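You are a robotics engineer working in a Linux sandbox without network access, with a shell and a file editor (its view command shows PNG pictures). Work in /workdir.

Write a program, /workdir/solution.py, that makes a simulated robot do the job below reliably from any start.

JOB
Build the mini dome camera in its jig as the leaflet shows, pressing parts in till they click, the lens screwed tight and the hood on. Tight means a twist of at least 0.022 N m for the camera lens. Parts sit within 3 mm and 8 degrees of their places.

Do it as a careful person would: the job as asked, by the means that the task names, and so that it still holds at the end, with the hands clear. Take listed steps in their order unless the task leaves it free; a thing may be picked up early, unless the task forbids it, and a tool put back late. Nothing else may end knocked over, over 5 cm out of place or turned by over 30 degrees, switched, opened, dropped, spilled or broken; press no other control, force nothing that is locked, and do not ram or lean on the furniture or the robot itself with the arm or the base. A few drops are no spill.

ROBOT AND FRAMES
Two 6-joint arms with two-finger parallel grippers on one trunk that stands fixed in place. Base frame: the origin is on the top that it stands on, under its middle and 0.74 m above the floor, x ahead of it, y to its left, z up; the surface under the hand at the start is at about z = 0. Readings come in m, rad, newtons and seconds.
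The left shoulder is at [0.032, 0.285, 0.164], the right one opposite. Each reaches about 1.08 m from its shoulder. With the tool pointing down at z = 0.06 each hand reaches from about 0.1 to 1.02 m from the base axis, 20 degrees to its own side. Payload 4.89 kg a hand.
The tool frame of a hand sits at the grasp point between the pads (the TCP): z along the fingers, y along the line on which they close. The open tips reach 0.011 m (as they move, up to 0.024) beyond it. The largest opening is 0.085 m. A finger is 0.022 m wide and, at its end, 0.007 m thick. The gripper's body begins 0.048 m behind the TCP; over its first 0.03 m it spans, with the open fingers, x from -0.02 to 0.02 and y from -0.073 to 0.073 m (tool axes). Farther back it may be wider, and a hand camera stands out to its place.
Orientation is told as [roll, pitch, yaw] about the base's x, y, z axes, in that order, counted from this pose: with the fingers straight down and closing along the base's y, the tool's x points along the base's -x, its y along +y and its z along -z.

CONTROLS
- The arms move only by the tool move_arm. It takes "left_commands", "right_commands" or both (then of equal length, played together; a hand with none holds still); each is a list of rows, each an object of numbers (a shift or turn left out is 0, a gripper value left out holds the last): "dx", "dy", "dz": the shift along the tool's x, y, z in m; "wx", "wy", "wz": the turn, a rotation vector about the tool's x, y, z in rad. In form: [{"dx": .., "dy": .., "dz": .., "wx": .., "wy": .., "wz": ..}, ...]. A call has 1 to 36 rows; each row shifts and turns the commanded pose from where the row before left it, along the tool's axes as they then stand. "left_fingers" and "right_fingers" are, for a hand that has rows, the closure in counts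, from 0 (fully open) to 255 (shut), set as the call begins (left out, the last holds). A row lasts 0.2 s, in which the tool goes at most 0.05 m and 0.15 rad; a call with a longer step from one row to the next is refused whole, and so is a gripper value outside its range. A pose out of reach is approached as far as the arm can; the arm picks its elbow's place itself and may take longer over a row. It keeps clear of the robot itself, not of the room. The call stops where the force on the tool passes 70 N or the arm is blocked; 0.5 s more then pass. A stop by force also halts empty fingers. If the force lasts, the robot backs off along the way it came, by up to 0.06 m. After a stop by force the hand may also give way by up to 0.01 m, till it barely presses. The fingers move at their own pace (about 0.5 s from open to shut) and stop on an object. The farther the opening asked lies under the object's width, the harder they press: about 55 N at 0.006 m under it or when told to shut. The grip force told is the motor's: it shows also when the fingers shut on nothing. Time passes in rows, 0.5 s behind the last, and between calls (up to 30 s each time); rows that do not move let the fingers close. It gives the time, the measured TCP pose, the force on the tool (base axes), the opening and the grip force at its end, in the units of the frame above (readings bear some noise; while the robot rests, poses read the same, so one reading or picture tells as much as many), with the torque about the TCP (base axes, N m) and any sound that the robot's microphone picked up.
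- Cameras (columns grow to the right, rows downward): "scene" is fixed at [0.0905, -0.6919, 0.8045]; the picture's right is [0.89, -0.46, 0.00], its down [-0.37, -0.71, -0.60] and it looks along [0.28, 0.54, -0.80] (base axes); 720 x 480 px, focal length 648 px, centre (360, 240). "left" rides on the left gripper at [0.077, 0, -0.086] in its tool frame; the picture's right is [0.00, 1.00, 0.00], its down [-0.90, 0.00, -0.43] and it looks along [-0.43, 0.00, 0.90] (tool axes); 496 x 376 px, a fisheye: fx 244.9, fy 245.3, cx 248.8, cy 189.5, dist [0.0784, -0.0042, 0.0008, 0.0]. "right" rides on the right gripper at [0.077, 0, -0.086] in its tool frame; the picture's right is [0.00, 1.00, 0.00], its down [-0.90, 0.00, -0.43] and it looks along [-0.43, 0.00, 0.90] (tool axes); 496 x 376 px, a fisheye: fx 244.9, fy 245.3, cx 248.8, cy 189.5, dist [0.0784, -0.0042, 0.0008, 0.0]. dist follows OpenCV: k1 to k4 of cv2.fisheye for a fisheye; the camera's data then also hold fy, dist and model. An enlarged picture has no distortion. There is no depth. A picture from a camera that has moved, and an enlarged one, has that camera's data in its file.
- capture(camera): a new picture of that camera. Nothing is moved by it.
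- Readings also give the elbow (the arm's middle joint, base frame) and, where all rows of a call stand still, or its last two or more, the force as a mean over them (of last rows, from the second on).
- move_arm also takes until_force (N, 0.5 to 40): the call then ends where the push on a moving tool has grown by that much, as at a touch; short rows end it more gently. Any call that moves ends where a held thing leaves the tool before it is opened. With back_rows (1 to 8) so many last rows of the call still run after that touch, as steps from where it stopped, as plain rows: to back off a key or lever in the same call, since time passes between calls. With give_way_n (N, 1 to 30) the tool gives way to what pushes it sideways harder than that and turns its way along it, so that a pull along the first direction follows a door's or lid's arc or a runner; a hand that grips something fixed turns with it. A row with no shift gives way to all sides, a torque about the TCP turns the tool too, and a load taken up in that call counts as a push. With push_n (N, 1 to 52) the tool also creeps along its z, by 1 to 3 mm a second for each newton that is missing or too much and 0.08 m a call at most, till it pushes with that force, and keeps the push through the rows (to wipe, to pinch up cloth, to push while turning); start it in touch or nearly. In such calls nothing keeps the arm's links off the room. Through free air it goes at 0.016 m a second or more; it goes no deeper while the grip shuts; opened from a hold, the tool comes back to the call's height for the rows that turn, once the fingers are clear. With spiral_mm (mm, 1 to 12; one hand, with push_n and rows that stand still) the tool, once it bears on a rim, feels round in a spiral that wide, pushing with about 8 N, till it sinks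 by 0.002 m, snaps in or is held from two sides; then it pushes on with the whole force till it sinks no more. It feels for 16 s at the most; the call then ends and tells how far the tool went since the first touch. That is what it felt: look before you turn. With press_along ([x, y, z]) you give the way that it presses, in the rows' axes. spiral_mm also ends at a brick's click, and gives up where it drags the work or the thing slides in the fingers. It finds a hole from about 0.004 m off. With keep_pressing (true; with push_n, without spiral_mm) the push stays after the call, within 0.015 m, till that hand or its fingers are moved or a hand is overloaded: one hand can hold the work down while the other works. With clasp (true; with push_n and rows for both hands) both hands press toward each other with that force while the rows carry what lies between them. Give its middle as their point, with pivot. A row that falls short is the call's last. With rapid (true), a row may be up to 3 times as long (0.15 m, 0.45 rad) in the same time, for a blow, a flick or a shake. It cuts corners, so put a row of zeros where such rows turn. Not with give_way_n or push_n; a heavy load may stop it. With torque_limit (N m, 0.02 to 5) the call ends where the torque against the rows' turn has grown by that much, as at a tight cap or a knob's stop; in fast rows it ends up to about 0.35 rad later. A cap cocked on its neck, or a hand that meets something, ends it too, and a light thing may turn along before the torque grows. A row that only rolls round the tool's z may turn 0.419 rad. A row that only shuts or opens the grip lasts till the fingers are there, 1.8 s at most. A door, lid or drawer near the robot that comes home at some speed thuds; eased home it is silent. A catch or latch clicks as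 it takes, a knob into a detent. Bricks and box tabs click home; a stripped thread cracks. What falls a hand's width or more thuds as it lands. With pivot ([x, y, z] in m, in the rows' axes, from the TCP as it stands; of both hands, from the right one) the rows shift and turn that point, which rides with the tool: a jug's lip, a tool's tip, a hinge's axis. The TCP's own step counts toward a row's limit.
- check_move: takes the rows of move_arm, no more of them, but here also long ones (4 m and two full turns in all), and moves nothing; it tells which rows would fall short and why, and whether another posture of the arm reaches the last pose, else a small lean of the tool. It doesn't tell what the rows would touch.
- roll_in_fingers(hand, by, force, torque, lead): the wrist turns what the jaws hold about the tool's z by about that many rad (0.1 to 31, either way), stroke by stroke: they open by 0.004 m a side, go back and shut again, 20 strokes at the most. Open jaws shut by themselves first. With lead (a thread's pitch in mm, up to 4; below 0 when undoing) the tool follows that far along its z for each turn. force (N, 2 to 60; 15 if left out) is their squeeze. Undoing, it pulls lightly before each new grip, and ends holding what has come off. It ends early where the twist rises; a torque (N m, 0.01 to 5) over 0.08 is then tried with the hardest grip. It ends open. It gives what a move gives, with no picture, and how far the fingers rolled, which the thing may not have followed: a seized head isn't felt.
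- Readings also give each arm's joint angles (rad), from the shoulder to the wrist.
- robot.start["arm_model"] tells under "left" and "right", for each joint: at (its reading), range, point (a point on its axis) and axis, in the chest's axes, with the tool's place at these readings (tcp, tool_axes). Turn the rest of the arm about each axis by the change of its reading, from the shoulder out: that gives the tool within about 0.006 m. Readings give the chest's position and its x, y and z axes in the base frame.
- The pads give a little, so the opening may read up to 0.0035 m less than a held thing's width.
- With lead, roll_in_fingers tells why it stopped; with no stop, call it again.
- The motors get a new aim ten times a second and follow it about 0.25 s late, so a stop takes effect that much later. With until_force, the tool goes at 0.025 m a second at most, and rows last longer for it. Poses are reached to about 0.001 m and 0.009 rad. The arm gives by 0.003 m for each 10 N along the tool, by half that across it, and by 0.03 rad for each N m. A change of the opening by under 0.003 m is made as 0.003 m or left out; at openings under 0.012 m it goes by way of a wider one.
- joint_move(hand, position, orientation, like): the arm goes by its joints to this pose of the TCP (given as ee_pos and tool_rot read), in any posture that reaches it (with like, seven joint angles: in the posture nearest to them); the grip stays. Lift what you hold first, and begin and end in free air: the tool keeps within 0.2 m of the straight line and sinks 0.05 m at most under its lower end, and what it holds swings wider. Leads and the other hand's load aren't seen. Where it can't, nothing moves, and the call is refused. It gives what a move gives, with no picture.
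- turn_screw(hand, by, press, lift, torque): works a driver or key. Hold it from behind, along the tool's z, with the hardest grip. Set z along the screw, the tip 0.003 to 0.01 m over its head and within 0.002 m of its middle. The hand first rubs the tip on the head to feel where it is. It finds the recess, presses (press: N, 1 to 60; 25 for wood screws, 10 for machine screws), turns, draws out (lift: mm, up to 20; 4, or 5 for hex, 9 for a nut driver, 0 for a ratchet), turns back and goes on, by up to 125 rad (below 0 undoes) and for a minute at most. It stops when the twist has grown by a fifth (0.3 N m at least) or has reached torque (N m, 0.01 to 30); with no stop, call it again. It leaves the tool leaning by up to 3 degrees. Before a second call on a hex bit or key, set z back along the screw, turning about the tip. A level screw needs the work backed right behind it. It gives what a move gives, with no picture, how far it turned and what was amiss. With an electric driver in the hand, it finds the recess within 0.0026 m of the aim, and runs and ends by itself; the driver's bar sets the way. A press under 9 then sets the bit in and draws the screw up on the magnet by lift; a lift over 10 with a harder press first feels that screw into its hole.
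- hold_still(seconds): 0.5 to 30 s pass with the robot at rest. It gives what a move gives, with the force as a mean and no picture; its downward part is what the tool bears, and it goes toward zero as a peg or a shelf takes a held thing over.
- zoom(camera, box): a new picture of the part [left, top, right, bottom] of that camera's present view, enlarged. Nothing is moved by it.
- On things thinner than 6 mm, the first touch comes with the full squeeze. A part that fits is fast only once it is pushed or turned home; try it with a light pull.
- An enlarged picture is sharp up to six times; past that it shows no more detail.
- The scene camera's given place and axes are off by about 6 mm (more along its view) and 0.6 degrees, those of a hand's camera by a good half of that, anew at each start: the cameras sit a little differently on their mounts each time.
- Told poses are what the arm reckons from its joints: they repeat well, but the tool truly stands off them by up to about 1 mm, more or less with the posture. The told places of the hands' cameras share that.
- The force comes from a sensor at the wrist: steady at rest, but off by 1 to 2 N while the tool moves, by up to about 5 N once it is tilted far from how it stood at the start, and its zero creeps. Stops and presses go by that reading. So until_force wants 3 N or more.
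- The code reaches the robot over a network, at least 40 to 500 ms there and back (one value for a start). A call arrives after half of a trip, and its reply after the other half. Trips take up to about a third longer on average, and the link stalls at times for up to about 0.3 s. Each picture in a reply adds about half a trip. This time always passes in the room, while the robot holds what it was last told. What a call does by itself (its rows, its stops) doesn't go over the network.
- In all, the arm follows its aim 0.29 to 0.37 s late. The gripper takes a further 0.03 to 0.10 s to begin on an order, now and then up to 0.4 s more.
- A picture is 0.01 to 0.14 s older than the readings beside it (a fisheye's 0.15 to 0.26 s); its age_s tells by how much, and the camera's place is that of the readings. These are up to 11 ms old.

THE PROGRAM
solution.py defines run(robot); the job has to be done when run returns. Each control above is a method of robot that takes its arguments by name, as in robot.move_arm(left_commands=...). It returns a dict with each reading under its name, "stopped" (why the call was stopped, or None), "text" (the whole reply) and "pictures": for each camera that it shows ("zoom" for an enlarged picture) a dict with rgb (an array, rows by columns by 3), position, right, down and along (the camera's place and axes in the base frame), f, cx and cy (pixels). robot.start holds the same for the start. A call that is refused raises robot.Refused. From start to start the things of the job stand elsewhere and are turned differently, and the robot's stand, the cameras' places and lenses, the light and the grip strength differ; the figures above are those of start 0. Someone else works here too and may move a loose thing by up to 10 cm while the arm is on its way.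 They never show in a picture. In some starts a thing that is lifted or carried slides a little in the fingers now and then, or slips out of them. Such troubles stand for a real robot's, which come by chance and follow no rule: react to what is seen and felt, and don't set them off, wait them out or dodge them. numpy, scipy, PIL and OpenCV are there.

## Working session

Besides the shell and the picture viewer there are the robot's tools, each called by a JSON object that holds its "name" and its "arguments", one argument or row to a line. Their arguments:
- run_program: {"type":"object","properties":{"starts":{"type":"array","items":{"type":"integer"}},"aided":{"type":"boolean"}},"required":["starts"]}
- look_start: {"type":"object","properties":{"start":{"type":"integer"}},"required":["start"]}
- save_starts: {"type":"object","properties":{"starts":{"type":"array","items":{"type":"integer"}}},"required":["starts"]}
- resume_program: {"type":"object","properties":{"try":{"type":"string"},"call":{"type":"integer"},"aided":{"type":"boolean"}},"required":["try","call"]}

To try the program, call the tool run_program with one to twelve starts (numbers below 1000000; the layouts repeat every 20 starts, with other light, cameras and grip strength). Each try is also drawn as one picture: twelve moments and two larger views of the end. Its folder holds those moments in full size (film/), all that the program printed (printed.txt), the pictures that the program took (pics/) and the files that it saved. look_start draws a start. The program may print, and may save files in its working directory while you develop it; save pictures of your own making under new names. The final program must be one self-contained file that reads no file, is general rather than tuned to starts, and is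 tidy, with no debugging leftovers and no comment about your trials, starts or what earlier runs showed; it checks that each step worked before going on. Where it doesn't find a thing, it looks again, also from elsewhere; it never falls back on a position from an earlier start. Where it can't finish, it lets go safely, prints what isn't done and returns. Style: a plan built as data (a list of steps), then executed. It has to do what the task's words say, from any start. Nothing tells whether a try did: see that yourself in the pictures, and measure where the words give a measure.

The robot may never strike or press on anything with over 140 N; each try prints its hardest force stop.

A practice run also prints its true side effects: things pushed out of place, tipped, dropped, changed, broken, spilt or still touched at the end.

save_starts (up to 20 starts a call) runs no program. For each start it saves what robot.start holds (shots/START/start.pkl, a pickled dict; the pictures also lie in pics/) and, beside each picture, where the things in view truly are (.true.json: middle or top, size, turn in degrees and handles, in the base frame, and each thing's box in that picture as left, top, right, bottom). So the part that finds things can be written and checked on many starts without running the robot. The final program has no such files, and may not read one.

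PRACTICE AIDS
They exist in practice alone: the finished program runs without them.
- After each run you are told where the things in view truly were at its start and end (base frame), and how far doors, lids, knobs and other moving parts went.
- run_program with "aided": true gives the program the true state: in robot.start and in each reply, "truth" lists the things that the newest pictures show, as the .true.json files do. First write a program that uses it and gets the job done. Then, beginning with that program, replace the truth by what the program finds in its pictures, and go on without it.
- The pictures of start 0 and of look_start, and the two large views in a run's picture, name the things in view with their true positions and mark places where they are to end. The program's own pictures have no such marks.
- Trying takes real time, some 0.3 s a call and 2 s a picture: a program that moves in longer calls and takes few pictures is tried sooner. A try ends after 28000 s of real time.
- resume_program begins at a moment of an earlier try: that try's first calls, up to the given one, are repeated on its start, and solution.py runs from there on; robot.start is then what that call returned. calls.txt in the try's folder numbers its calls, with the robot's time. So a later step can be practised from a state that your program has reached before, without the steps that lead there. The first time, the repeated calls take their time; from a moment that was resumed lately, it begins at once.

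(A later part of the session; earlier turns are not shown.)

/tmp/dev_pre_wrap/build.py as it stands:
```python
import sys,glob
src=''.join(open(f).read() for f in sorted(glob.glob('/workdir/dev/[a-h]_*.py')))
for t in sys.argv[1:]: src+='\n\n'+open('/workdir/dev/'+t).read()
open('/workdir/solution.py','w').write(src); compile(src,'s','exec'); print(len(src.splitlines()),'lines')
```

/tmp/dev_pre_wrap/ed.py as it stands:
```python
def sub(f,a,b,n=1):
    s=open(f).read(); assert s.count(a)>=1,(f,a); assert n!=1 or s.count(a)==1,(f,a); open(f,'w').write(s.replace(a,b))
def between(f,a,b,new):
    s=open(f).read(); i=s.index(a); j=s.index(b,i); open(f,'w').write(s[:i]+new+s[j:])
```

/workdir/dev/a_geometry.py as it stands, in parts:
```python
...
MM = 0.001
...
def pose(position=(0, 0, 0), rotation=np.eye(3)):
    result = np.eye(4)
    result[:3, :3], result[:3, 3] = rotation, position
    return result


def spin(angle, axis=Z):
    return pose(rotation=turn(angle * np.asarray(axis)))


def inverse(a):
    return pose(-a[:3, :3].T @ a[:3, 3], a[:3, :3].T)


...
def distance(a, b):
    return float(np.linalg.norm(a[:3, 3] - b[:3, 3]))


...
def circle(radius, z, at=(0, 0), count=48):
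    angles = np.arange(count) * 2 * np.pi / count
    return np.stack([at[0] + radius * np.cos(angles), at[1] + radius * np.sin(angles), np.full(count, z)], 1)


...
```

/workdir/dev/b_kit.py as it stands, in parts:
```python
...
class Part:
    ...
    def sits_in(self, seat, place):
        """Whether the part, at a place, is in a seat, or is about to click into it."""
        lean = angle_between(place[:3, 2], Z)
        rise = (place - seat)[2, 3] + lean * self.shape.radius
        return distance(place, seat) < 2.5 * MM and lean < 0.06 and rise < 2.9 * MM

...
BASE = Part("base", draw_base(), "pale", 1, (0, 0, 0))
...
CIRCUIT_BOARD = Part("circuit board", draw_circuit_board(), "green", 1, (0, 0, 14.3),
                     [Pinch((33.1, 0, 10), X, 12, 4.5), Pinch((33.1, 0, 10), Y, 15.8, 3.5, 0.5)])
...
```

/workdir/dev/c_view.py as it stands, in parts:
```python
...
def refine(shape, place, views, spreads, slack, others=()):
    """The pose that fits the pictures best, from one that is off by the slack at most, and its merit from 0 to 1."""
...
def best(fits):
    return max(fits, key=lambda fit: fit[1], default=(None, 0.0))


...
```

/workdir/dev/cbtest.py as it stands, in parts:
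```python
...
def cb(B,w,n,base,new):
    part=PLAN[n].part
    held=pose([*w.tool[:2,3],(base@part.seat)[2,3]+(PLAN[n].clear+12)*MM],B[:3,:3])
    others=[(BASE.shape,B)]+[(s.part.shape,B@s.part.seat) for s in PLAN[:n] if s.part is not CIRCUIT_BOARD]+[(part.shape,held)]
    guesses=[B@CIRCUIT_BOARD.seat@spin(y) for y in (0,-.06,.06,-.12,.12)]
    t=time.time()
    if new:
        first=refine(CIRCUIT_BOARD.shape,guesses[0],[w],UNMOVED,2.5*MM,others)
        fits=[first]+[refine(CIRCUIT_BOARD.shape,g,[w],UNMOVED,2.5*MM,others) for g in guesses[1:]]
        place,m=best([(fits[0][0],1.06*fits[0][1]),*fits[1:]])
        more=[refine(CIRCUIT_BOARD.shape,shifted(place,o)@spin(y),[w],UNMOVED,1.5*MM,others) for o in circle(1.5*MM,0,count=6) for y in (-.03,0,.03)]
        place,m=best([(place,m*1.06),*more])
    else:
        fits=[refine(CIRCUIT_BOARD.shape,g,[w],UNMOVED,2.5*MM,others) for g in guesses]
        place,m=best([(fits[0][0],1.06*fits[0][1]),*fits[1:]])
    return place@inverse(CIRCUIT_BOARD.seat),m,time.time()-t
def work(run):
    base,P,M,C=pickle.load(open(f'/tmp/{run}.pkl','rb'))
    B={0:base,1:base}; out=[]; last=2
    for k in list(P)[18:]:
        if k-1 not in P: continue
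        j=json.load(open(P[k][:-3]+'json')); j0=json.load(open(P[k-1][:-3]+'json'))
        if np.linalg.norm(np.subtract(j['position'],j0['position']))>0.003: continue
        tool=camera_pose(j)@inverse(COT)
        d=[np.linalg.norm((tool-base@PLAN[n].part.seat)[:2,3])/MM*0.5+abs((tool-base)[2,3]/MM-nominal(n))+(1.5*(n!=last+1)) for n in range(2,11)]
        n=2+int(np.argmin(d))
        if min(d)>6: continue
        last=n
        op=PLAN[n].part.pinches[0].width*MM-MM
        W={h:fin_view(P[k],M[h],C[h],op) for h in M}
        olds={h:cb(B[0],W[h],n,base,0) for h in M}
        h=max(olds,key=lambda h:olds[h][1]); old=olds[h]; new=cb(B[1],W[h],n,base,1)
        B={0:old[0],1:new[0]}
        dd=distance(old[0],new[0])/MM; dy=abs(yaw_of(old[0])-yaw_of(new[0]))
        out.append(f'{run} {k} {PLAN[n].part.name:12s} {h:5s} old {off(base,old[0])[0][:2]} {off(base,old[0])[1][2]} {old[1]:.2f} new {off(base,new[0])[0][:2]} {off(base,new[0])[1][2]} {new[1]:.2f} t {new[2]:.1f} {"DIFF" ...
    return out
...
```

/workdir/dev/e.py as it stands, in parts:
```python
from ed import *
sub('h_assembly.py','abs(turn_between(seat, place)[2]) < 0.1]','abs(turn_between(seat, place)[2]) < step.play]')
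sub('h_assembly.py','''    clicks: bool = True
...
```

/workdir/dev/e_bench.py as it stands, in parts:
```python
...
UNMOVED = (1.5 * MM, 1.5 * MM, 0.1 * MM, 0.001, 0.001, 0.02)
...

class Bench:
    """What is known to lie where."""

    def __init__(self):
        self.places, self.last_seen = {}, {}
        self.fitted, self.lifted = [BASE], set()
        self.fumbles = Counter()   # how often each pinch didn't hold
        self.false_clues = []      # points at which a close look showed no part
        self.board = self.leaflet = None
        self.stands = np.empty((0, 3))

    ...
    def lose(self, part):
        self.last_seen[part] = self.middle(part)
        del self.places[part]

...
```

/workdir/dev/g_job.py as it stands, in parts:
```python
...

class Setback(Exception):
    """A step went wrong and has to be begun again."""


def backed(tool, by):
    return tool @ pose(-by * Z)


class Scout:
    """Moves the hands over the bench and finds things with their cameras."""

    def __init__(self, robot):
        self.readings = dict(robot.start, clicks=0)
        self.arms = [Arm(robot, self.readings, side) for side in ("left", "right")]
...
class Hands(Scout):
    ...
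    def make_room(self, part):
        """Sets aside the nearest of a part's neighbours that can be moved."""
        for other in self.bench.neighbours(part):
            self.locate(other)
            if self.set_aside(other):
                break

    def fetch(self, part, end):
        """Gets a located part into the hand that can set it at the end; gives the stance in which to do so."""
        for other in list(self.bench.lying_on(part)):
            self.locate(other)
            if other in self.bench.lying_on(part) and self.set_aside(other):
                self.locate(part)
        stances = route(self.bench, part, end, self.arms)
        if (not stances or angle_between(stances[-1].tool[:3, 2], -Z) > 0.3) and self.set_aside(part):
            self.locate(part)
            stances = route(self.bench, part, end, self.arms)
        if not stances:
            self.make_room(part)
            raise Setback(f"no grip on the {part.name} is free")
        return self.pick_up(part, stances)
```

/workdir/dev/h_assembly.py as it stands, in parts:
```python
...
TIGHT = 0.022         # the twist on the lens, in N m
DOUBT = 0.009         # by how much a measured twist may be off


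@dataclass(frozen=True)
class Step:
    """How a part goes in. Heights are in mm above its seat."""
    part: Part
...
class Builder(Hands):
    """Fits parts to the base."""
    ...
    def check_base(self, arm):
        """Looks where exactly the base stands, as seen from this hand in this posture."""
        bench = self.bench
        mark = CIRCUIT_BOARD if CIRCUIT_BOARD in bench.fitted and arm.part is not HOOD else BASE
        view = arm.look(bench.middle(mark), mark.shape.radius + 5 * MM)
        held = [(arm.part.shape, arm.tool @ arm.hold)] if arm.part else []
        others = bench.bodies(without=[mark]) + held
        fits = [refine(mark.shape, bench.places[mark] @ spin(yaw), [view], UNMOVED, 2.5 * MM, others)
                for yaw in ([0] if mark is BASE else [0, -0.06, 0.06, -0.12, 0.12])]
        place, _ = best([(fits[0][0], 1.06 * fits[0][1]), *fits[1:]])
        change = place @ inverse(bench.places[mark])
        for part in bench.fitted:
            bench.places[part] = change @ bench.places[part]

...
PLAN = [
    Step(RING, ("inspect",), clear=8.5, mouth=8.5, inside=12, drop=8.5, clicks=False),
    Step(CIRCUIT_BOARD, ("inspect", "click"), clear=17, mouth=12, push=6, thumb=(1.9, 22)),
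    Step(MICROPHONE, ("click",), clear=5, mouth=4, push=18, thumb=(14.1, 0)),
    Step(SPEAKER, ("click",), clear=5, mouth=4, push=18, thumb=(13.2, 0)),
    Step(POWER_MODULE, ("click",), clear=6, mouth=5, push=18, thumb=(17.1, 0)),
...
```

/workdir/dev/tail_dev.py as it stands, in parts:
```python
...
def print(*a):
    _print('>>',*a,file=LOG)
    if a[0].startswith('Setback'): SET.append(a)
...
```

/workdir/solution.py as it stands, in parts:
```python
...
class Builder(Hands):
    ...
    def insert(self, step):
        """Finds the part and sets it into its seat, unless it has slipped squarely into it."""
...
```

```bash
cd /workdir/dev; grep -n "def circle" -A5 a_geometry.py; python3 - <<'E'
from ed import *
sub('b_kit.py','return distance(place, seat) < 2.5 * MM and lean','return distance(place, seat) < 4.5 * MM and lean')
sub('h_assembly.py','''DOUBT = 0.009         # by how much a measured twist may be off
''','''DOUBT = 0.009         # by how much a measured twist may be off
JIG_PLAY = (          # how the base may have moved since the last look: turned, and also shifted
    [spin(yaw) for yaw in (-0.06, 0.06, -0.12, 0.12)],
    [pose(shift) @ spin(yaw) for shift in circle(1.5 * MM, 0, count=6) for yaw in (-0.03, 0, 0.03)],
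)
''')
sub('h_assembly.py','''        fits = [refine(mark.shape, bench.places[mark] @ spin(yaw), [view], UNMOVED, 2.5 * MM, others)
                for yaw in ([0] if mark is BASE else [0, -0.06, 0.06, -0.12, 0.12])]
        place, _ = best([(fits[0][0], 1.06 * fits[0][1]), *fits[1:]])
''','''        place, merit = refine(mark.shape, bench.places[mark], [view], UNMOVED, 2.5 * MM, others)
        for moves in JIG_PLAY if mark is CIRCUIT_BOARD else ():
            rival = best(refine(mark.shape, place @ move, [view], UNMOVED, 2 * MM, others) for move in moves)
            if rival[1] > 1.06 * merit:
                place, merit = rival
''')
sub('g_job.py','''            self.make_room(part)
            raise Setback''','''            self.make_room(part)
            self.bench.lose(part)
            raise Setback''')
s=open('cbtest.py').read()
a=s.index('        first=refine'); b=s.index('    else:\n        fits')
s=s[:a]+'''        class A: pass
        arm=A(); arm.part=part; arm.tool=w.tool; arm.hold=inverse(w.tool)@held; arm.look=lambda *a:w
        me=A(); me.bench=Bench(); me.bench.places={BASE:B,**{s.part:B@s.part.seat for s in PLAN[:n]}}; me.bench.fitted=list(me.bench.places)
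        Builder.check_base(me,arm)
        place=me.bench.places[CIRCUIT_BOARD]; m=refine(CIRCUIT_BOARD.shape,place,[w],UNMOVED,.5*MM,others)[1]
'''+s[b:]
s=s.replace("n=2+int(np.argmin(d))","n=2+int(np.argmin(d))\n        if (run,k)==('062_start809',403): n=8")
open('cbtest.py','w').write(s)
E
timeout 500 python3 cbtest.py; wc -l /tmp/cb.txt; grep DIFF /tmp/cb.txt; grep start809 /tmp/cb.txt
```

```text
79:def circle(radius, z, at=(0, 0), count=48):
80-    angles = np.arange(count) * 2 * np.pi / count
81-    return np.stack([at[0] + radius * np.cos(angles), at[1] + radius * np.sin(angles), np.full(count, z)], 1)
82-
83-
84-def rectangle(length, width, z, at=(0, 0)):
301 /tmp/cb.txt
062_start809 403 lamp ring    left  old [-0.8, 0.9] 4.0 0.22 new [0.5, 0.6] 6.1 0.22 t 0.8 DIFF
062_start808 294 eyeball      right old [-2.6, 2.0] 4.1 0.19 new [0.2, -0.1] 0.5 0.28 t 0.7 DIFF
062_start808 339 image sensor left  old [-2.7, 2.5] 0.8 0.25 new [-1.8, 1.9] -1.1 0.19 t 0.7 DIFF
062_start808 770 liner        left  old [-4.0, 1.4] -4.7 0.17 new [-3.1, -0.8] -6.7 0.28 t 0.8 DIFF
062_start807 392 lens         right old [0.5, -0.6] 0.9 0.27 new [0.0, -0.3] 1.7 0.26 t 0.8 DIFF
055_start811 361 image sensor right old [0.8, 2.3] -0.4 0.21 new [0.9, 0.3] -0.7 0.26 t 0.7 DIFF
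048_start707 694 liner        right old [0.3, 0.3] -7.0 0.24 new [0.3, 0.9] -6.9 0.27 t 0.8 DIFF
044_start717 300 image sensor right old [-0.1, -0.2] -0.5 0.27 new [-0.5, 0.2] 0.2 0.29 t 0.7 DIFF
062_start809 153 microphone   left  old [0.1, 0.2] -0.1 0.65 new [0.1, 0.2] -0.1 0.62 t 0.5 
062_start809 180 speaker      left  old [0.5, 0.5] -0.1 0.71 new [0.5, 0.5] -0.1 0.67 t 0.6 
062_start809 219 power module right old [-0.9, 0.3] 0.9 0.73 new [-0.9, 0.3] 0.9 0.70 t 0.6 
062_start809 247 pan ring     right old [-0.5, 0.7] 1.1 0.50 new [-0.5, 0.7] 1.1 0.48 t 0.6 
062_start809 293 eyeball      right old [-0.5, 0.4] 1.1 0.41 new [-0.5, 0.4] 1.1 0.38 t 0.7 
062_start809 343 image sensor right old [-1.2, 0.6] 3.1 0.32 new [-1.2, 0.6] 3.1 0.30 t 0.7 
062_start809 403 lamp ring    left  old [-0.8, 0.9] 4.0 0.22 new [0.5, 0.6] 6.1 0.22 t 0.8 DIFF
```

```bash
cd /workdir/dev; python3 - <<'E'
from ed import *
sub('g_job.py','''class Setback(Exception):
    """A step went wrong and has to be begun again."""


''','')
sub('e_bench.py','''class Bench:
''','''class Setback(Exception):
    """A step went wrong and has to be begun again."""


class Places(dict):
    """The poses of the parts whose place is known."""

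    def __missing__(self, part):
        raise Setback(f"the {part.name} has been lost from sight")


class Bench:
''')
sub('e_bench.py','self.places, self.last_seen = {}, {}','self.places, self.last_seen = Places(), {}')
E
python3 build.py; cp ../solution.py solution_063.txt; diff solution_055.txt solution_063.txt; python3 -c "
import sys; sys.path.insert(0,'/workdir'); import solution; print('ok')"; python3 -m pyflakes ../solution.py 2>&1 | head; awk 'length>120' ../solution.py; rm -rf ../__pycache__
```

```text
1948 lines
313c313
<         return distance(place, seat) < 2.5 * MM and lean < 0.06 and rise < 2.9 * MM
---
>         return distance(place, seat) < 4.5 * MM and lean < 0.06 and rise < 2.9 * MM
886a887,897
> class Setback(Exception):
>     """A step went wrong and has to be begun again."""
> 
> 
> class Places(dict):
>     """The poses of the parts whose place is known."""
> 
>     def __missing__(self, part):
>         raise Setback(f"the {part.name} has been lost from sight")
> 
> 
891c902
<         self.places, self.last_seen = {}, {}
---
>         self.places, self.last_seen = Places(), {}
1335,1338d1345
< class Setback(Exception):
<     """A step went wrong and has to be begun again."""
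< 
< 
1638a1646
>             self.bench.lose(part)
1647a1656,1659
> JIG_PLAY = (          # how the base may have moved since the last look: turned, and also shifted
>     [spin(yaw) for yaw in (-0.06, 0.06, -0.12, 0.12)],
>     [pose(shift) @ spin(yaw) for shift in circle(1.5 * MM, 0, count=6) for yaw in (-0.03, 0, 0.03)],
> )
1713,1715c1725,1729
<         fits = [refine(mark.shape, bench.places[mark] @ spin(yaw), [view], UNMOVED, 2.5 * MM, others)
<                 for yaw in ([0] if mark is BASE else [0, -0.06, 0.06, -0.12, 0.12])]
<         place, _ = best([(fits[0][0], 1.06 * fits[0][1]), *fits[1:]])
---
>         place, merit = refine(mark.shape, bench.places[mark], [view], UNMOVED, 2.5 * MM, others)
>         for moves in JIG_PLAY if mark is CIRCUIT_BOARD else ():
>             rival = best(refine(mark.shape, place @ move, [view], UNMOVED, 2 * MM, others) for move in moves)
>             if rival[1] > 1.06 * merit:
>                 place, merit = rival
ok
python3.13: No module named pyflakes
```

{"name": "run_program", "arguments": {
  "starts": [809,909,910,913,914,915,917,919],
  "aided": false
}}

```text
start 809: the program ran to its end; ended at 1557 s after 813 calls; force stops 0; side effects: none; picture: runs/063_start809/film.png
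truly, at the start (base frame, m): sealing ring middle [0.42, 0.265, 0.018], turned -90.0 degrees; infrared lamp ring middle [0.4, -0.2, 0.021], turned -90.0 degrees; dome liner middle [0.469, -0.267, 0.022], turned -173.0 degrees; round circuit board middle [0.42, 0.13, 0.025], turned -70.0 degrees; power module middle [0.493, 0.229, 0.011], turned 137.0 degrees; speaker middle [0.303, 0.323, 0.015], turned 125.0 degrees; microphone middle [0.323, 0.116, 0.012], turned -177.0 degrees; pan ring middle [0.345, -0.131, 0.024], turned -80.0 degrees; camera eyeball middle [0.451, -0.352, 0.022], turned 97.0 degrees; image sensor middle [0.4, -0.13, 0.017], turned -78.0 degrees; camera lens middle [0.441, -0.123, 0.016], turned -166.0 degrees; mini dome hood middle [0.44, -0.02, 0.047], turned -90.0 degrees; dome leaflet middle [0.623, -0.086, 0.133], turned -89.0 degrees; dome kit board middle [0.355, -0.02, 0.011], turned -90.0 degrees; mini dome base middle [0.302, -0.02, 0.024], turned -90.0 degrees
truly, at the end (base frame, m): sealing ring middle [0.295, -0.02, 0.02], turned -95.0 degrees; infrared lamp ring middle [0.296, -0.02, 0.072], turned -59.0 degrees; dome liner middle [0.295, -0.02, 0.054], turned -130.0 degrees; round circuit board middle [0.295, -0.02, 0.029], turned -89.0 degrees; power module middle [0.296, -0.054, 0.032], turned 92.0 degrees; speaker middle [0.294, 0.013, 0.03], turned 119.0 degrees; microphone middle [0.318, 0.003, 0.031], turned -162.0 degrees; pan ring middle [0.295, -0.02, 0.05], turned -90.0 degrees; camera eyeball middle [0.295, -0.02, 0.055], turned -89.0 degrees; image sensor middle [0.295, -0.02, 0.072], turned -90.0 degrees; camera lens middle [0.295, -0.02, 0.082], turned -169.0 degrees; mini dome hood middle [0.295, -0.02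, 0.06], turned -95.0 degrees
The sealing ring is in.
The circuit board is in.
The microphone is in.
The speaker is in.
The power module is in.
Setback: the fingers didn't get round the pan ring.
The pan ring is in.
The eyeball is in.
The image sensor is in.
The lamp ring is in.
The lens is tight, at a twist of 0.045 N m.
The lens is in.
The liner is in.
The hood is in.

start 909: the program ran to its end; ended at 1549 s after 763 calls; force stops 0; side effects: none; picture: runs/063_start909/film.png
truly, at the start (base frame, m): sealing ring middle [0.42, 0.265, 0.018], turned -90.0 degrees; infrared lamp ring middle [0.4, -0.2, 0.021], turned -90.0 degrees; dome liner middle [0.469, -0.267, 0.022], turned -173.0 degrees; round circuit board middle [0.42, 0.13, 0.025], turned -70.0 degrees; power module middle [0.493, 0.23, 0.011], turned 137.0 degrees; speaker middle [0.303, 0.323, 0.015], turned 125.0 degrees; microphone middle [0.323, 0.116, 0.012], turned -177.0 degrees; pan ring middle [0.345, -0.131, 0.024], turned -80.0 degrees; camera eyeball middle [0.451, -0.352, 0.022], turned 97.0 degrees; image sensor middle [0.4, -0.13, 0.017], turned -78.0 degrees; camera lens middle [0.441, -0.123, 0.016], turned -166.0 degrees; mini dome hood middle [0.44, -0.02, 0.047], turned -90.0 degrees; dome leaflet middle [0.623, -0.086, 0.133], turned -89.0 degrees; dome kit board middle [0.355, -0.02, 0.011], turned -90.0 degrees; mini dome base middle [0.302, -0.02, 0.024], turned -90.0 degrees
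truly, at the end (base frame, m): sealing ring middle [0.296, -0.02, 0.02], turned -94.0 degrees; infrared lamp ring middle [0.295, -0.02, 0.072], turned -149.0 degrees; dome liner middle [0.295, -0.02, 0.054], turned -129.0 degrees; round circuit board middle [0.296, -0.02, 0.029], turned -89.0 degrees; power module middle [0.296, -0.054, 0.032], turned 91.0 degrees; speaker middle [0.295, 0.013, 0.03], turned 126.0 degrees; microphone middle [0.318, 0.004, 0.031], turned -164.0 degrees; pan ring middle [0.296, -0.02, 0.05], turned -89.0 degrees; camera eyeball middle [0.296, -0.02, 0.055], turned -89.0 degrees; image sensor middle [0.295, -0.02, 0.072], turned -89.0 degrees; camera lens middle [0.295, -0.02, 0.082], turned -170.0 degrees; mini dome hood middle [0.296, -0.02, 0.06], turned -96.0 degrees
The sealing ring is in.
The circuit board is in.
The microphone is in.
The speaker is in.
The power module is in.
The pan ring is in.
The eyeball is in.
The image sensor is in.
The lamp ring is in.
The lens is tight, at a twist of 0.048 N m.
The lens is in.
The liner is in.
The hood is in.

start 910: the program ran to its end; ended at 1816 s after 782 calls; force stops 0; side effects: none; picture: runs/063_start910/film.png
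truly, at the start (base frame, m): sealing ring middle [0.37, 0.165, 0.018], turned -90.0 degrees; infrared lamp ring middle [0.35, -0.3, 0.021], turned -90.0 degrees; dome liner middle [0.217, -0.36, 0.022], turned 164.0 degrees; round circuit board middle [0.37, 0.03, 0.025], turned -70.0 degrees; power module middle [0.3, 0.147, 0.011], turned -128.0 degrees; speaker middle [0.235, 0.087, 0.015], turned -15.0 degrees; microphone middle [0.389, 0.247, 0.004], turned 86.0 degrees; pan ring middle [0.213, -0.012, 0.024], turned 57.0 degrees; camera eyeball middle [0.303, -0.464, 0.022], turned -162.0 degrees; image sensor middle [0.446, -0.273, 0.017], turned -82.0 degrees; camera lens middle [0.395, -0.228, 0.016], turned -166.0 degrees; mini dome hood middle [0.39, -0.12, 0.047], turned -90.0 degrees; dome leaflet middle [0.574, -0.073, 0.133], turned -90.0 degrees; dome kit board middle [0.305, -0.12, 0.011], turned -90.0 degrees; mini dome base middle [0.252, -0.12, 0.024], turned -90.0 degrees
truly, at the end (base frame, m): sealing ring middle [0.246, -0.119, 0.02], turned -120.0 degrees; infrared lamp ring middle [0.247, -0.12, 0.072], turned -122.0 degrees; dome liner middle [0.246, -0.12, 0.054], turned -164.0 degrees; round circuit board middle [0.246, -0.12, 0.029], turned -91.0 degrees; power module middle [0.246, -0.154, 0.032], turned -91.0 degrees; speaker middle [0.246, -0.087, 0.03], turned -41.0 degrees; microphone middle [0.269, -0.097, 0.031], turned -45.0 degrees; pan ring middle [0.246, -0.12, 0.05], turned 88.0 degrees; camera eyeball middle [0.246, -0.12, 0.055], turned -93.0 degrees; image sensor middle [0.246, -0.12, 0.072], turned -95.0 degrees; camera lens middle [0.246, -0.12, 0.082], turned -179.0 degrees; mini dome hood middle [0.246,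 -0.12, 0.06], turned -98.0 degrees
The sealing ring is in.
The circuit board is in.
The microphone is in.
The speaker is in.
The power module is in.
The pan ring is in.
The eyeball is in.
The image sensor is in.
The lamp ring is in.
The lens is tight, at a twist of 0.055 N m.
The lens is in.
The liner is in.
The hood is in.

start 913: the program ran to its end; ended at 1409 s after 774 calls; force stops 0; side effects: none; picture: runs/063_start913/film.png
truly, at the start (base frame, m): sealing ring middle [0.37, 0.265, 0.018], turned -90.0 degrees; infrared lamp ring middle [0.35, -0.2, 0.021], turned -90.0 degrees; dome liner middle [0.404, -0.361, 0.022], turned -20.0 degrees; round circuit board middle [0.37, 0.13, 0.025], turned -70.0 degrees; power module middle [0.274, 0.141, 0.011], turned -129.0 degrees; speaker middle [0.213, 0.066, 0.015], turned 9.0 degrees; microphone middle [0.277, -0.107, 0.012], turned 151.0 degrees; pan ring middle [0.224, -0.201, 0.024], turned -177.0 degrees; camera eyeball middle [0.283, -0.326, 0.022], turned 128.0 degrees; image sensor middle [0.346, -0.163, 0.017], turned 87.0 degrees; camera lens middle [0.444, -0.17, 0.016], turned 12.0 degrees; mini dome hood middle [0.38, -0.049, 0.047], turned 89.0 degrees; dome leaflet middle [0.572, -0.046, 0.133], turned -91.0 degrees; dome kit board middle [0.305, -0.02, 0.011], turned -90.0 degrees
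truly, at the end (base frame, m): sealing ring middle [0.246, -0.019, 0.02], turned -121.0 degrees; infrared lamp ring middle [0.246, -0.019, 0.072], turned -33.0 degrees; dome liner middle [0.245, -0.02, 0.054], turned 15.0 degrees; round circuit board middle [0.245, -0.019, 0.029], turned -92.0 degrees; power module middle [0.244, -0.053, 0.032], turned -92.0 degrees; speaker middle [0.246, 0.014, 0.03], turned -3.0 degrees; microphone middle [0.269, 0.003, 0.031], turned -168.0 degrees; pan ring middle [0.245, -0.019, 0.05], turned 86.0 degrees; camera eyeball middle [0.245, -0.019, 0.055], turned -93.0 degrees; image sensor middle [0.246, -0.019, 0.072], turned -4.0 degrees; camera lens middle [0.246, -0.019, 0.082], turned 4.0 degrees; mini dome hood middle [0.245, -0.019, 0.06], turned 79.0 degrees
The sealing ring is in.
The circuit board is in.
The microphone is in.
The speaker is in.
The power module is in.
The pan ring is in.
The eyeball is in.
The image sensor is in.
The lamp ring is in.
The lens is tight, at a twist of 0.046 N m.
The lens is in.
The liner is in.
The hood is in.

start 914: the program ran to its end; ended at 1609 s after 831 calls; force stops 0; side effects: none; picture: runs/063_start914/film.png
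truly, at the start (base frame, m): sealing ring middle [0.37, 0.264, 0.024], turned -90.0 degrees; infrared lamp ring middle [0.35, -0.2, 0.021], turned -90.0 degrees; dome liner middle [0.32, -0.327, 0.022], turned 15.0 degrees; round circuit board middle [0.353, 0.197, 0.02], turned -105.0 degrees; power module middle [0.281, 0.23, 0.011], turned -164.0 degrees; speaker middle [0.442, 0.297, 0.015], turned -10.0 degrees; microphone middle [0.261, 0.129, 0.012], turned -103.0 degrees; pan ring middle [0.444, -0.291, 0.024], turned -28.0 degrees; camera eyeball middle [0.275, -0.189, 0.022], turned -33.0 degrees; image sensor middle [0.433, -0.099, 0.017], turned 15.0 degrees; camera lens middle [0.449, -0.212, 0.016], turned 26.0 degrees; mini dome hood middle [0.39, -0.02, 0.047], turned -90.0 degrees; dome leaflet middle [0.574, -0.016, 0.133], turned -91.0 degrees; teal t-shirt middle [0.321, 0.664, 0.046], its own corners (two of the hem, then the upper outer ends) [[0.364, 0.762, 0.002], [0.345, 0.73, 0.001], [0.281, 0.76, 0.031], [0.296, 0.76, 0.004]], the middle of its top edge [0.3, 0.605, 0.079], 12% lying open; dome kit board middle [0.305, -0.02, 0.011], turned -90.0 degrees
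truly, at the end (base frame, m): sealing ring middle [0.245, -0.019, 0.02], turned -99.0 degrees; infrared lamp ring middle [0.245, -0.019, 0.072], turned -94.0 degrees; dome liner middle [0.245, -0.02, 0.054], turned 65.0 degrees; round circuit board middle [0.246, -0.019, 0.029], turned -92.0 degrees; power module middle [0.245, -0.053, 0.032], turned -92.0 degrees; speaker middle [0.246, 0.014, 0.03], turned -19.0 degrees; microphone middle [0.27, 0.004, 0.031], turned 164.0 degrees; pan ring middle [0.246, -0.019, 0.05], turned -92.0 degrees; camera eyeball middle [0.246, -0.019, 0.055], turned 88.0 degrees; image sensor middle [0.246, -0.019, 0.072], turned -2.0 degrees; camera lens middle [0.246, -0.019, 0.082], turned 14.0 degrees; mini dome hood middle [0.246, -0.019, 0.06], turned -96.0 degrees
The sealing ring is in.
The circuit board is in.
The microphone is in.
The speaker is in.
Setback: the fingers didn't get round the power module.
The power module is in.
The pan ring is in.
The eyeball is in.
The image sensor is in.
The lamp ring is in.
The lens is tight, at a twist of 0.047 N m.
The lens is in.
The liner is in.
The hood is in.

start 915: the program ran to its end; ended at 1694 s after 771 calls; force stops 0; side effects: none; picture: runs/063_start915/film.png
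truly, at the start (base frame, m): sealing ring middle [0.37, 0.265, 0.018], turned -90.0 degrees; infrared lamp ring middle [0.35, -0.2, 0.021], turned -90.0 degrees; dome liner middle [0.397, -0.299, 0.022], turned 44.0 degrees; round circuit board middle [0.406, 0.182, 0.02], turned 0.0 degrees; power module middle [0.245, 0.192, 0.011], turned 116.0 degrees; speaker middle [0.211, 0.288, 0.015], turned 156.0 degrees; microphone middle [0.448, 0.284, 0.012], turned 134.0 degrees; pan ring middle [0.297, -0.131, 0.024], turned 45.0 degrees; camera eyeball middle [0.286, -0.29, 0.022], turned -156.0 degrees; image sensor middle [0.439, -0.195, 0.017], turned -5.0 degrees; camera lens middle [0.387, -0.117, 0.016], turned -159.0 degrees; mini dome hood middle [0.39, -0.02, 0.047], turned -90.0 degrees; dome leaflet middle [0.57, -0.02, 0.133], turned -90.0 degrees; dome kit board middle [0.305, -0.02, 0.011], turned -90.0 degrees; teal t-shirt middle [0.321, 0.664, 0.046], its own corners (two of the hem, then the upper outer ends) [[0.364, 0.762, 0.002], [0.345, 0.73, 0.001], [0.281, 0.76, 0.031], [0.296, 0.76, 0.004]], the middle of its top edge [0.3, 0.605, 0.079], 12% lying open; mini dome base middle [0.252, -0.02, 0.024], turned -90.0 degrees
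truly, at the end (base frame, m): sealing ring middle [0.245, -0.019, 0.02], turned -98.0 degrees; infrared lamp ring middle [0.245, -0.019, 0.072], turned 178.0 degrees; dome liner middle [0.245, -0.019, 0.054], turned 84.0 degrees; round circuit board middle [0.245, -0.019, 0.029], turned -92.0 degrees; power module middle [0.244, -0.053, 0.032], turned 89.0 degrees; speaker middle [0.246, 0.014, 0.03], turned -144.0 degrees; microphone middle [0.269, 0.003, 0.031], turned -167.0 degrees; pan ring middle [0.245, -0.019, 0.05], turned 88.0 degrees; camera eyeball middle [0.245, -0.019, 0.055], turned -92.0 degrees; image sensor middle [0.245, -0.019, 0.072], turned -2.0 degrees; camera lens middle [0.245, -0.019, 0.082], turned -168.0 degrees; mini dome hood middle [0.245, -0.019, 0.06], turned -95.0 degrees
Setback: the fingers didn't get round the sealing ring.
The sealing ring is in.
The circuit board is in.
The microphone is in.
The speaker is in.
Setback: the fingers didn't get round the power module.
The power module is in.
The pan ring is in.
The eyeball is in.
The image sensor is in.
The lamp ring is in.
The lens is tight, at a twist of 0.044 N m.
The lens is in.
The liner is in.
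The hood is in.

start 917: the program ran to its end; ended at 1637 s after 747 calls; force stops 0; side effects: none; picture: runs/063_start917/film.png
truly, at the start (base frame, m): sealing ring middle [0.42, 0.215, 0.018], turned -90.0 degrees; infrared lamp ring middle [0.4, -0.25, 0.021], turned -90.0 degrees; dome liner middle [0.401, -0.423, 0.022], turned 125.0 degrees; round circuit board middle [0.42, 0.08, 0.025], turned -70.0 degrees; power module middle [0.323, -0.241, 0.011], turned 9.0 degrees; speaker middle [0.327, 0.017, 0.015], turned -170.0 degrees; microphone middle [0.325, 0.221, 0.012], turned 12.0 degrees; pan ring middle [0.229, -0.337, 0.024], turned 119.0 degrees; camera eyeball middle [0.351, -0.324, 0.022], turned 54.0 degrees; image sensor middle [0.456, -0.193, 0.017], turned 165.0 degrees; camera lens middle [0.491, -0.261, 0.016], turned 2.0 degrees; mini dome hood middle [0.44, -0.07, 0.047], turned -90.0 degrees; dome leaflet middle [0.62, -0.07, 0.133], turned -90.0 degrees; dome kit board middle [0.355, -0.07, 0.011], turned -90.0 degrees; teal t-shirt middle [0.371, 0.614, 0.046], its own corners (two of the hem, then the upper outer ends) [[0.414, 0.712, 0.002], [0.395, 0.68, 0.001], [0.331, 0.71, 0.031], [0.346, 0.71, 0.004]], the middle of its top edge [0.35, 0.555, 0.079], 12% lying open; mini dome base middle [0.302, -0.07, 0.024], turned -90.0 degrees
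truly, at the end (base frame, m): sealing ring middle [0.296, -0.069, 0.02], turned -99.0 degrees; infrared lamp ring middle [0.295, -0.07, 0.072], turned -93.0 degrees; dome liner middle [0.296, -0.069, 0.054], turned 158.0 degrees; round circuit board middle [0.296, -0.069, 0.029], turned -92.0 degrees; speaker middle [0.297, -0.036, 0.03], turned -129.0 degrees; microphone middle [0.32, -0.047, 0.031], turned -169.0 degrees; pan ring middle [0.296, -0.069, 0.05], turned 87.0 degrees; camera eyeball middle [0.296, -0.069, 0.055], turned 87.0 degrees; image sensor middle [0.295, -0.069, 0.072], turned 177.0 degrees; camera lens middle [0.295, -0.069, 0.082], turned -4.0 degrees; mini dome hood middle [0.296, -0.069, 0.06], turned -100.0 degrees
The sealing ring is in.
The circuit board is in.
The microphone is in.
The speaker is in.
The power module is in.
The pan ring is in.
The eyeball is in.
The image sensor is in.
Setback: the lamp ring slipped out of the fingers.
The lamp ring is in.
The lens is tight, at a twist of 0.045 N m.
The lens is in.
The liner is in.
The hood is in.

start 919: the program ran to its end; ended at 1812 s after 801 calls; force stops 0; side effects: none; picture: runs/063_start919/film.png
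truly, at the start (base frame, m): sealing ring middle [0.42, 0.215, 0.018], turned -90.0 degrees; infrared lamp ring middle [0.4, -0.25, 0.021], turned -90.0 degrees; dome liner middle [0.437, -0.351, 0.022], turned 37.0 degrees; round circuit board middle [0.42, 0.08, 0.025], turned -70.0 degrees; power module middle [0.495, 0.193, 0.011], turned 149.0 degrees; speaker middle [0.352, 0.285, 0.015], turned -55.0 degrees; microphone middle [0.328, 0.218, 0.012], turned -104.0 degrees; pan ring middle [0.227, -0.337, 0.024], turned 13.0 degrees; camera eyeball middle [0.342, -0.36, 0.022], turned -138.0 degrees; image sensor middle [0.474, -0.267, 0.017], turned 60.0 degrees; camera lens middle [0.439, -0.191, 0.016], turned -172.0 degrees; mini dome hood middle [0.44, -0.07, 0.047], turned -90.0 degrees; dome leaflet middle [0.62, -0.07, 0.133], turned -90.0 degrees; dome kit board middle [0.355, -0.07, 0.011], turned -90.0 degrees; mini dome base middle [0.302, -0.07, 0.024], turned -90.0 degrees
truly, at the end (base frame, m): sealing ring middle [0.295, -0.069, 0.02], turned -98.0 degrees; infrared lamp ring middle [0.295, -0.07, 0.072], turned 178.0 degrees; dome liner middle [0.296, -0.07, 0.054], turned 77.0 degrees; round circuit board middle [0.295, -0.07, 0.029], turned -91.0 degrees; power module middle [0.294, -0.104, 0.032], turned 88.0 degrees; speaker middle [0.296, -0.037, 0.03], turned -64.0 degrees; microphone middle [0.319, -0.047, 0.031], turned 163.0 degrees; pan ring middle [0.295, -0.07, 0.05], turned -92.0 degrees; camera eyeball middle [0.295, -0.07, 0.055], turned -92.0 degrees; image sensor middle [0.295, -0.07, 0.072], turned 88.0 degrees; camera lens middle [0.295, -0.07, 0.082], turned 178.0 degrees; mini dome hood middle [0.295, -0.07,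 0.06], turned -94.0 degrees
The sealing ring is in.
The circuit board is in.
The microphone is in.
The speaker is in.
Setback: the fingers didn't get round the power module.
The power module is in.
The pan ring is in.
The eyeball is in.
The image sensor is in.
The lamp ring is in.
The lens is tight, at a twist of 0.050 N m.
The lens is in.
The liner is in.
The hood is in.
```

```bash
cd /workdir; python3 - <<'E'
import cv2,numpy as np,glob
ims=[]
for s in (809,909,910,913,914,915,917,919):
    im=cv2.imread(f'runs/063_start{s}/film.png'); print(im.shape, sorted(glob.glob(f'runs/063_start{s}/film/*'))[-3:])
    break
E
awk '$4=="zoom"{printf "%s ",$1}' runs/063_start917/calls.txt
```

```text
(1000, 1280, 3) ['runs/063_start809/film/09_1144s.png', 'runs/063_start809/film/10_1336s.png', 'runs/063_start809/film/11_1557s.png']
3 4 6 7 10 11 13 14 16 17 19 21 23 25 28 30 32 34 36 38 40 47 48 57 59 61 63 65 75 76 89 91 111 113 115 125 126 137 138 147 149 151 161 162 172 174 176 186 187 199 200 217 219 221 231 232 261 263 265 273 274 306 308 310 320 321 333 335 337 347 349 351 353 355 364 365 376 378 380 382 384 391 392 401 403 405 679 681 683 691 692 704 706 708 710 712 722 723 
```

View /workdir/runs/063_start917/film.png

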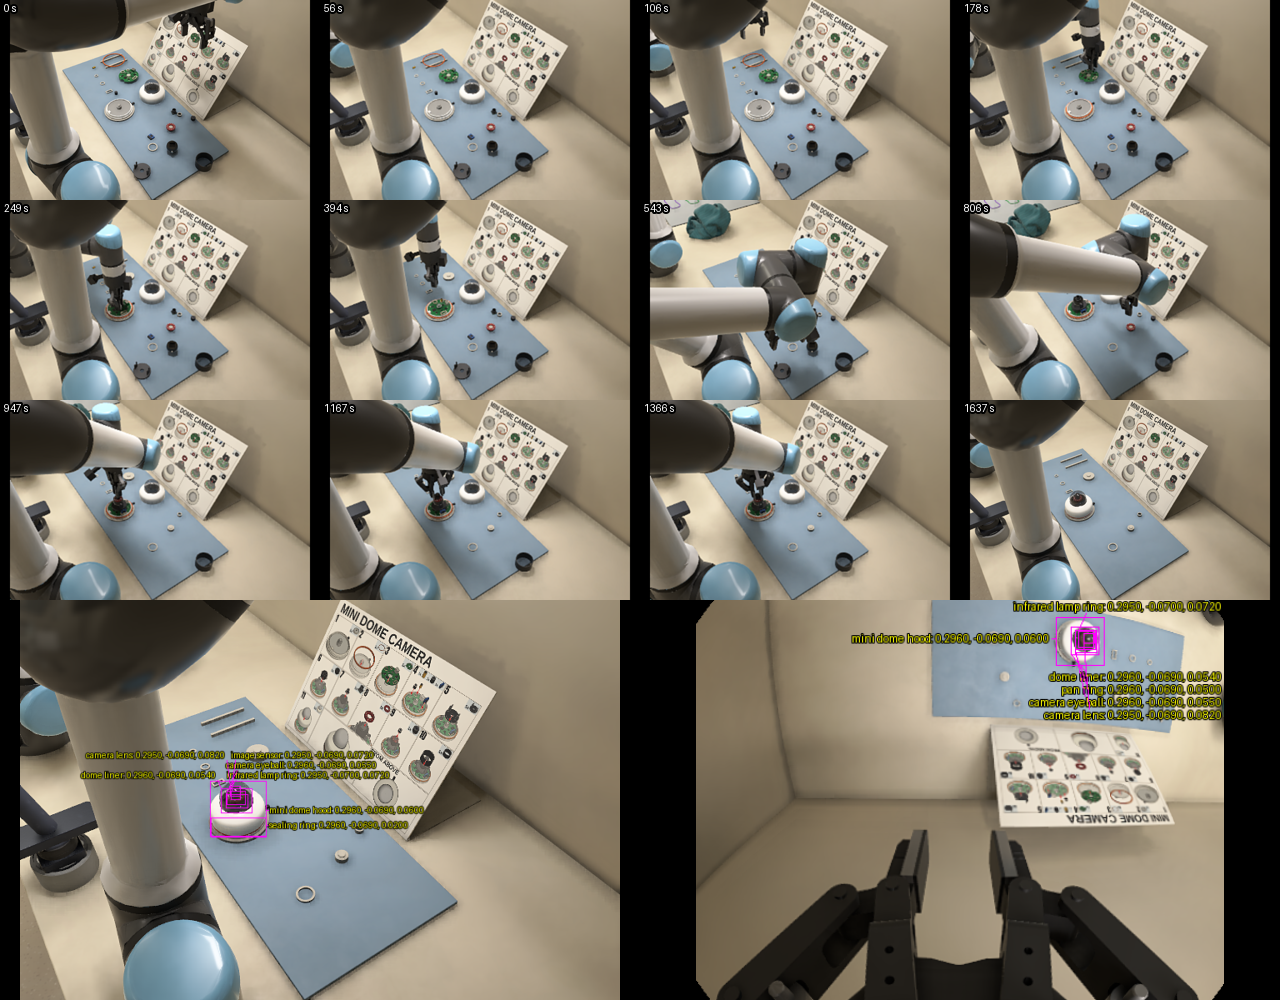

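```bash
cd /workdir; cat > dev/lastopen.sh <<'E'
args=""
for d in runs/$1_start*; do k=$(awk '$4=="zoom"{print $1}' $d/calls.txt | tail -7 | head -1); args="$args $(basename $d):$k"; done
python3 dev/pv.py 400 $args
E
cat dev/pv.py | head -30; bash dev/lastopen.sh 063
```

```text
# pv.py size run:call,call ... -> /tmp/o.png (pictures of a final-build run, by call number)
import sys,glob,cv2,numpy as np
S=int(sys.argv[1]); rows=[]
for a in sys.argv[2:]:
    r,cs=a.split(':'); run=glob.glob(f'/workdir/runs/*{r}*')[0]
    zs=[int(l.split()[0]) for l in open(run+'/calls.txt') if l.split()[3]=='zoom']
    fs=sorted(glob.glob(run+'/pics/*zoom*.png'))
    row=[]
    for c in cs.split(','):
        im=cv2.resize(cv2.imread(fs[zs.index(int(c))]),(S,S),interpolation=cv2.INTER_AREA)[::-1,::-1].copy()
        cv2.putText(im,r[-3:]+' '+c,(3,14),0,.5,(0,255,255),1); row.append(im)
    rows.append(np.hstack(row))
w=max(r.shape[1] for r in rows)
cv2.imwrite('/tmp/o.png',np.vstack([np.pad(r,((0,0),(0,w-r.shape[1]),(0,0))) for r in rows]))
```

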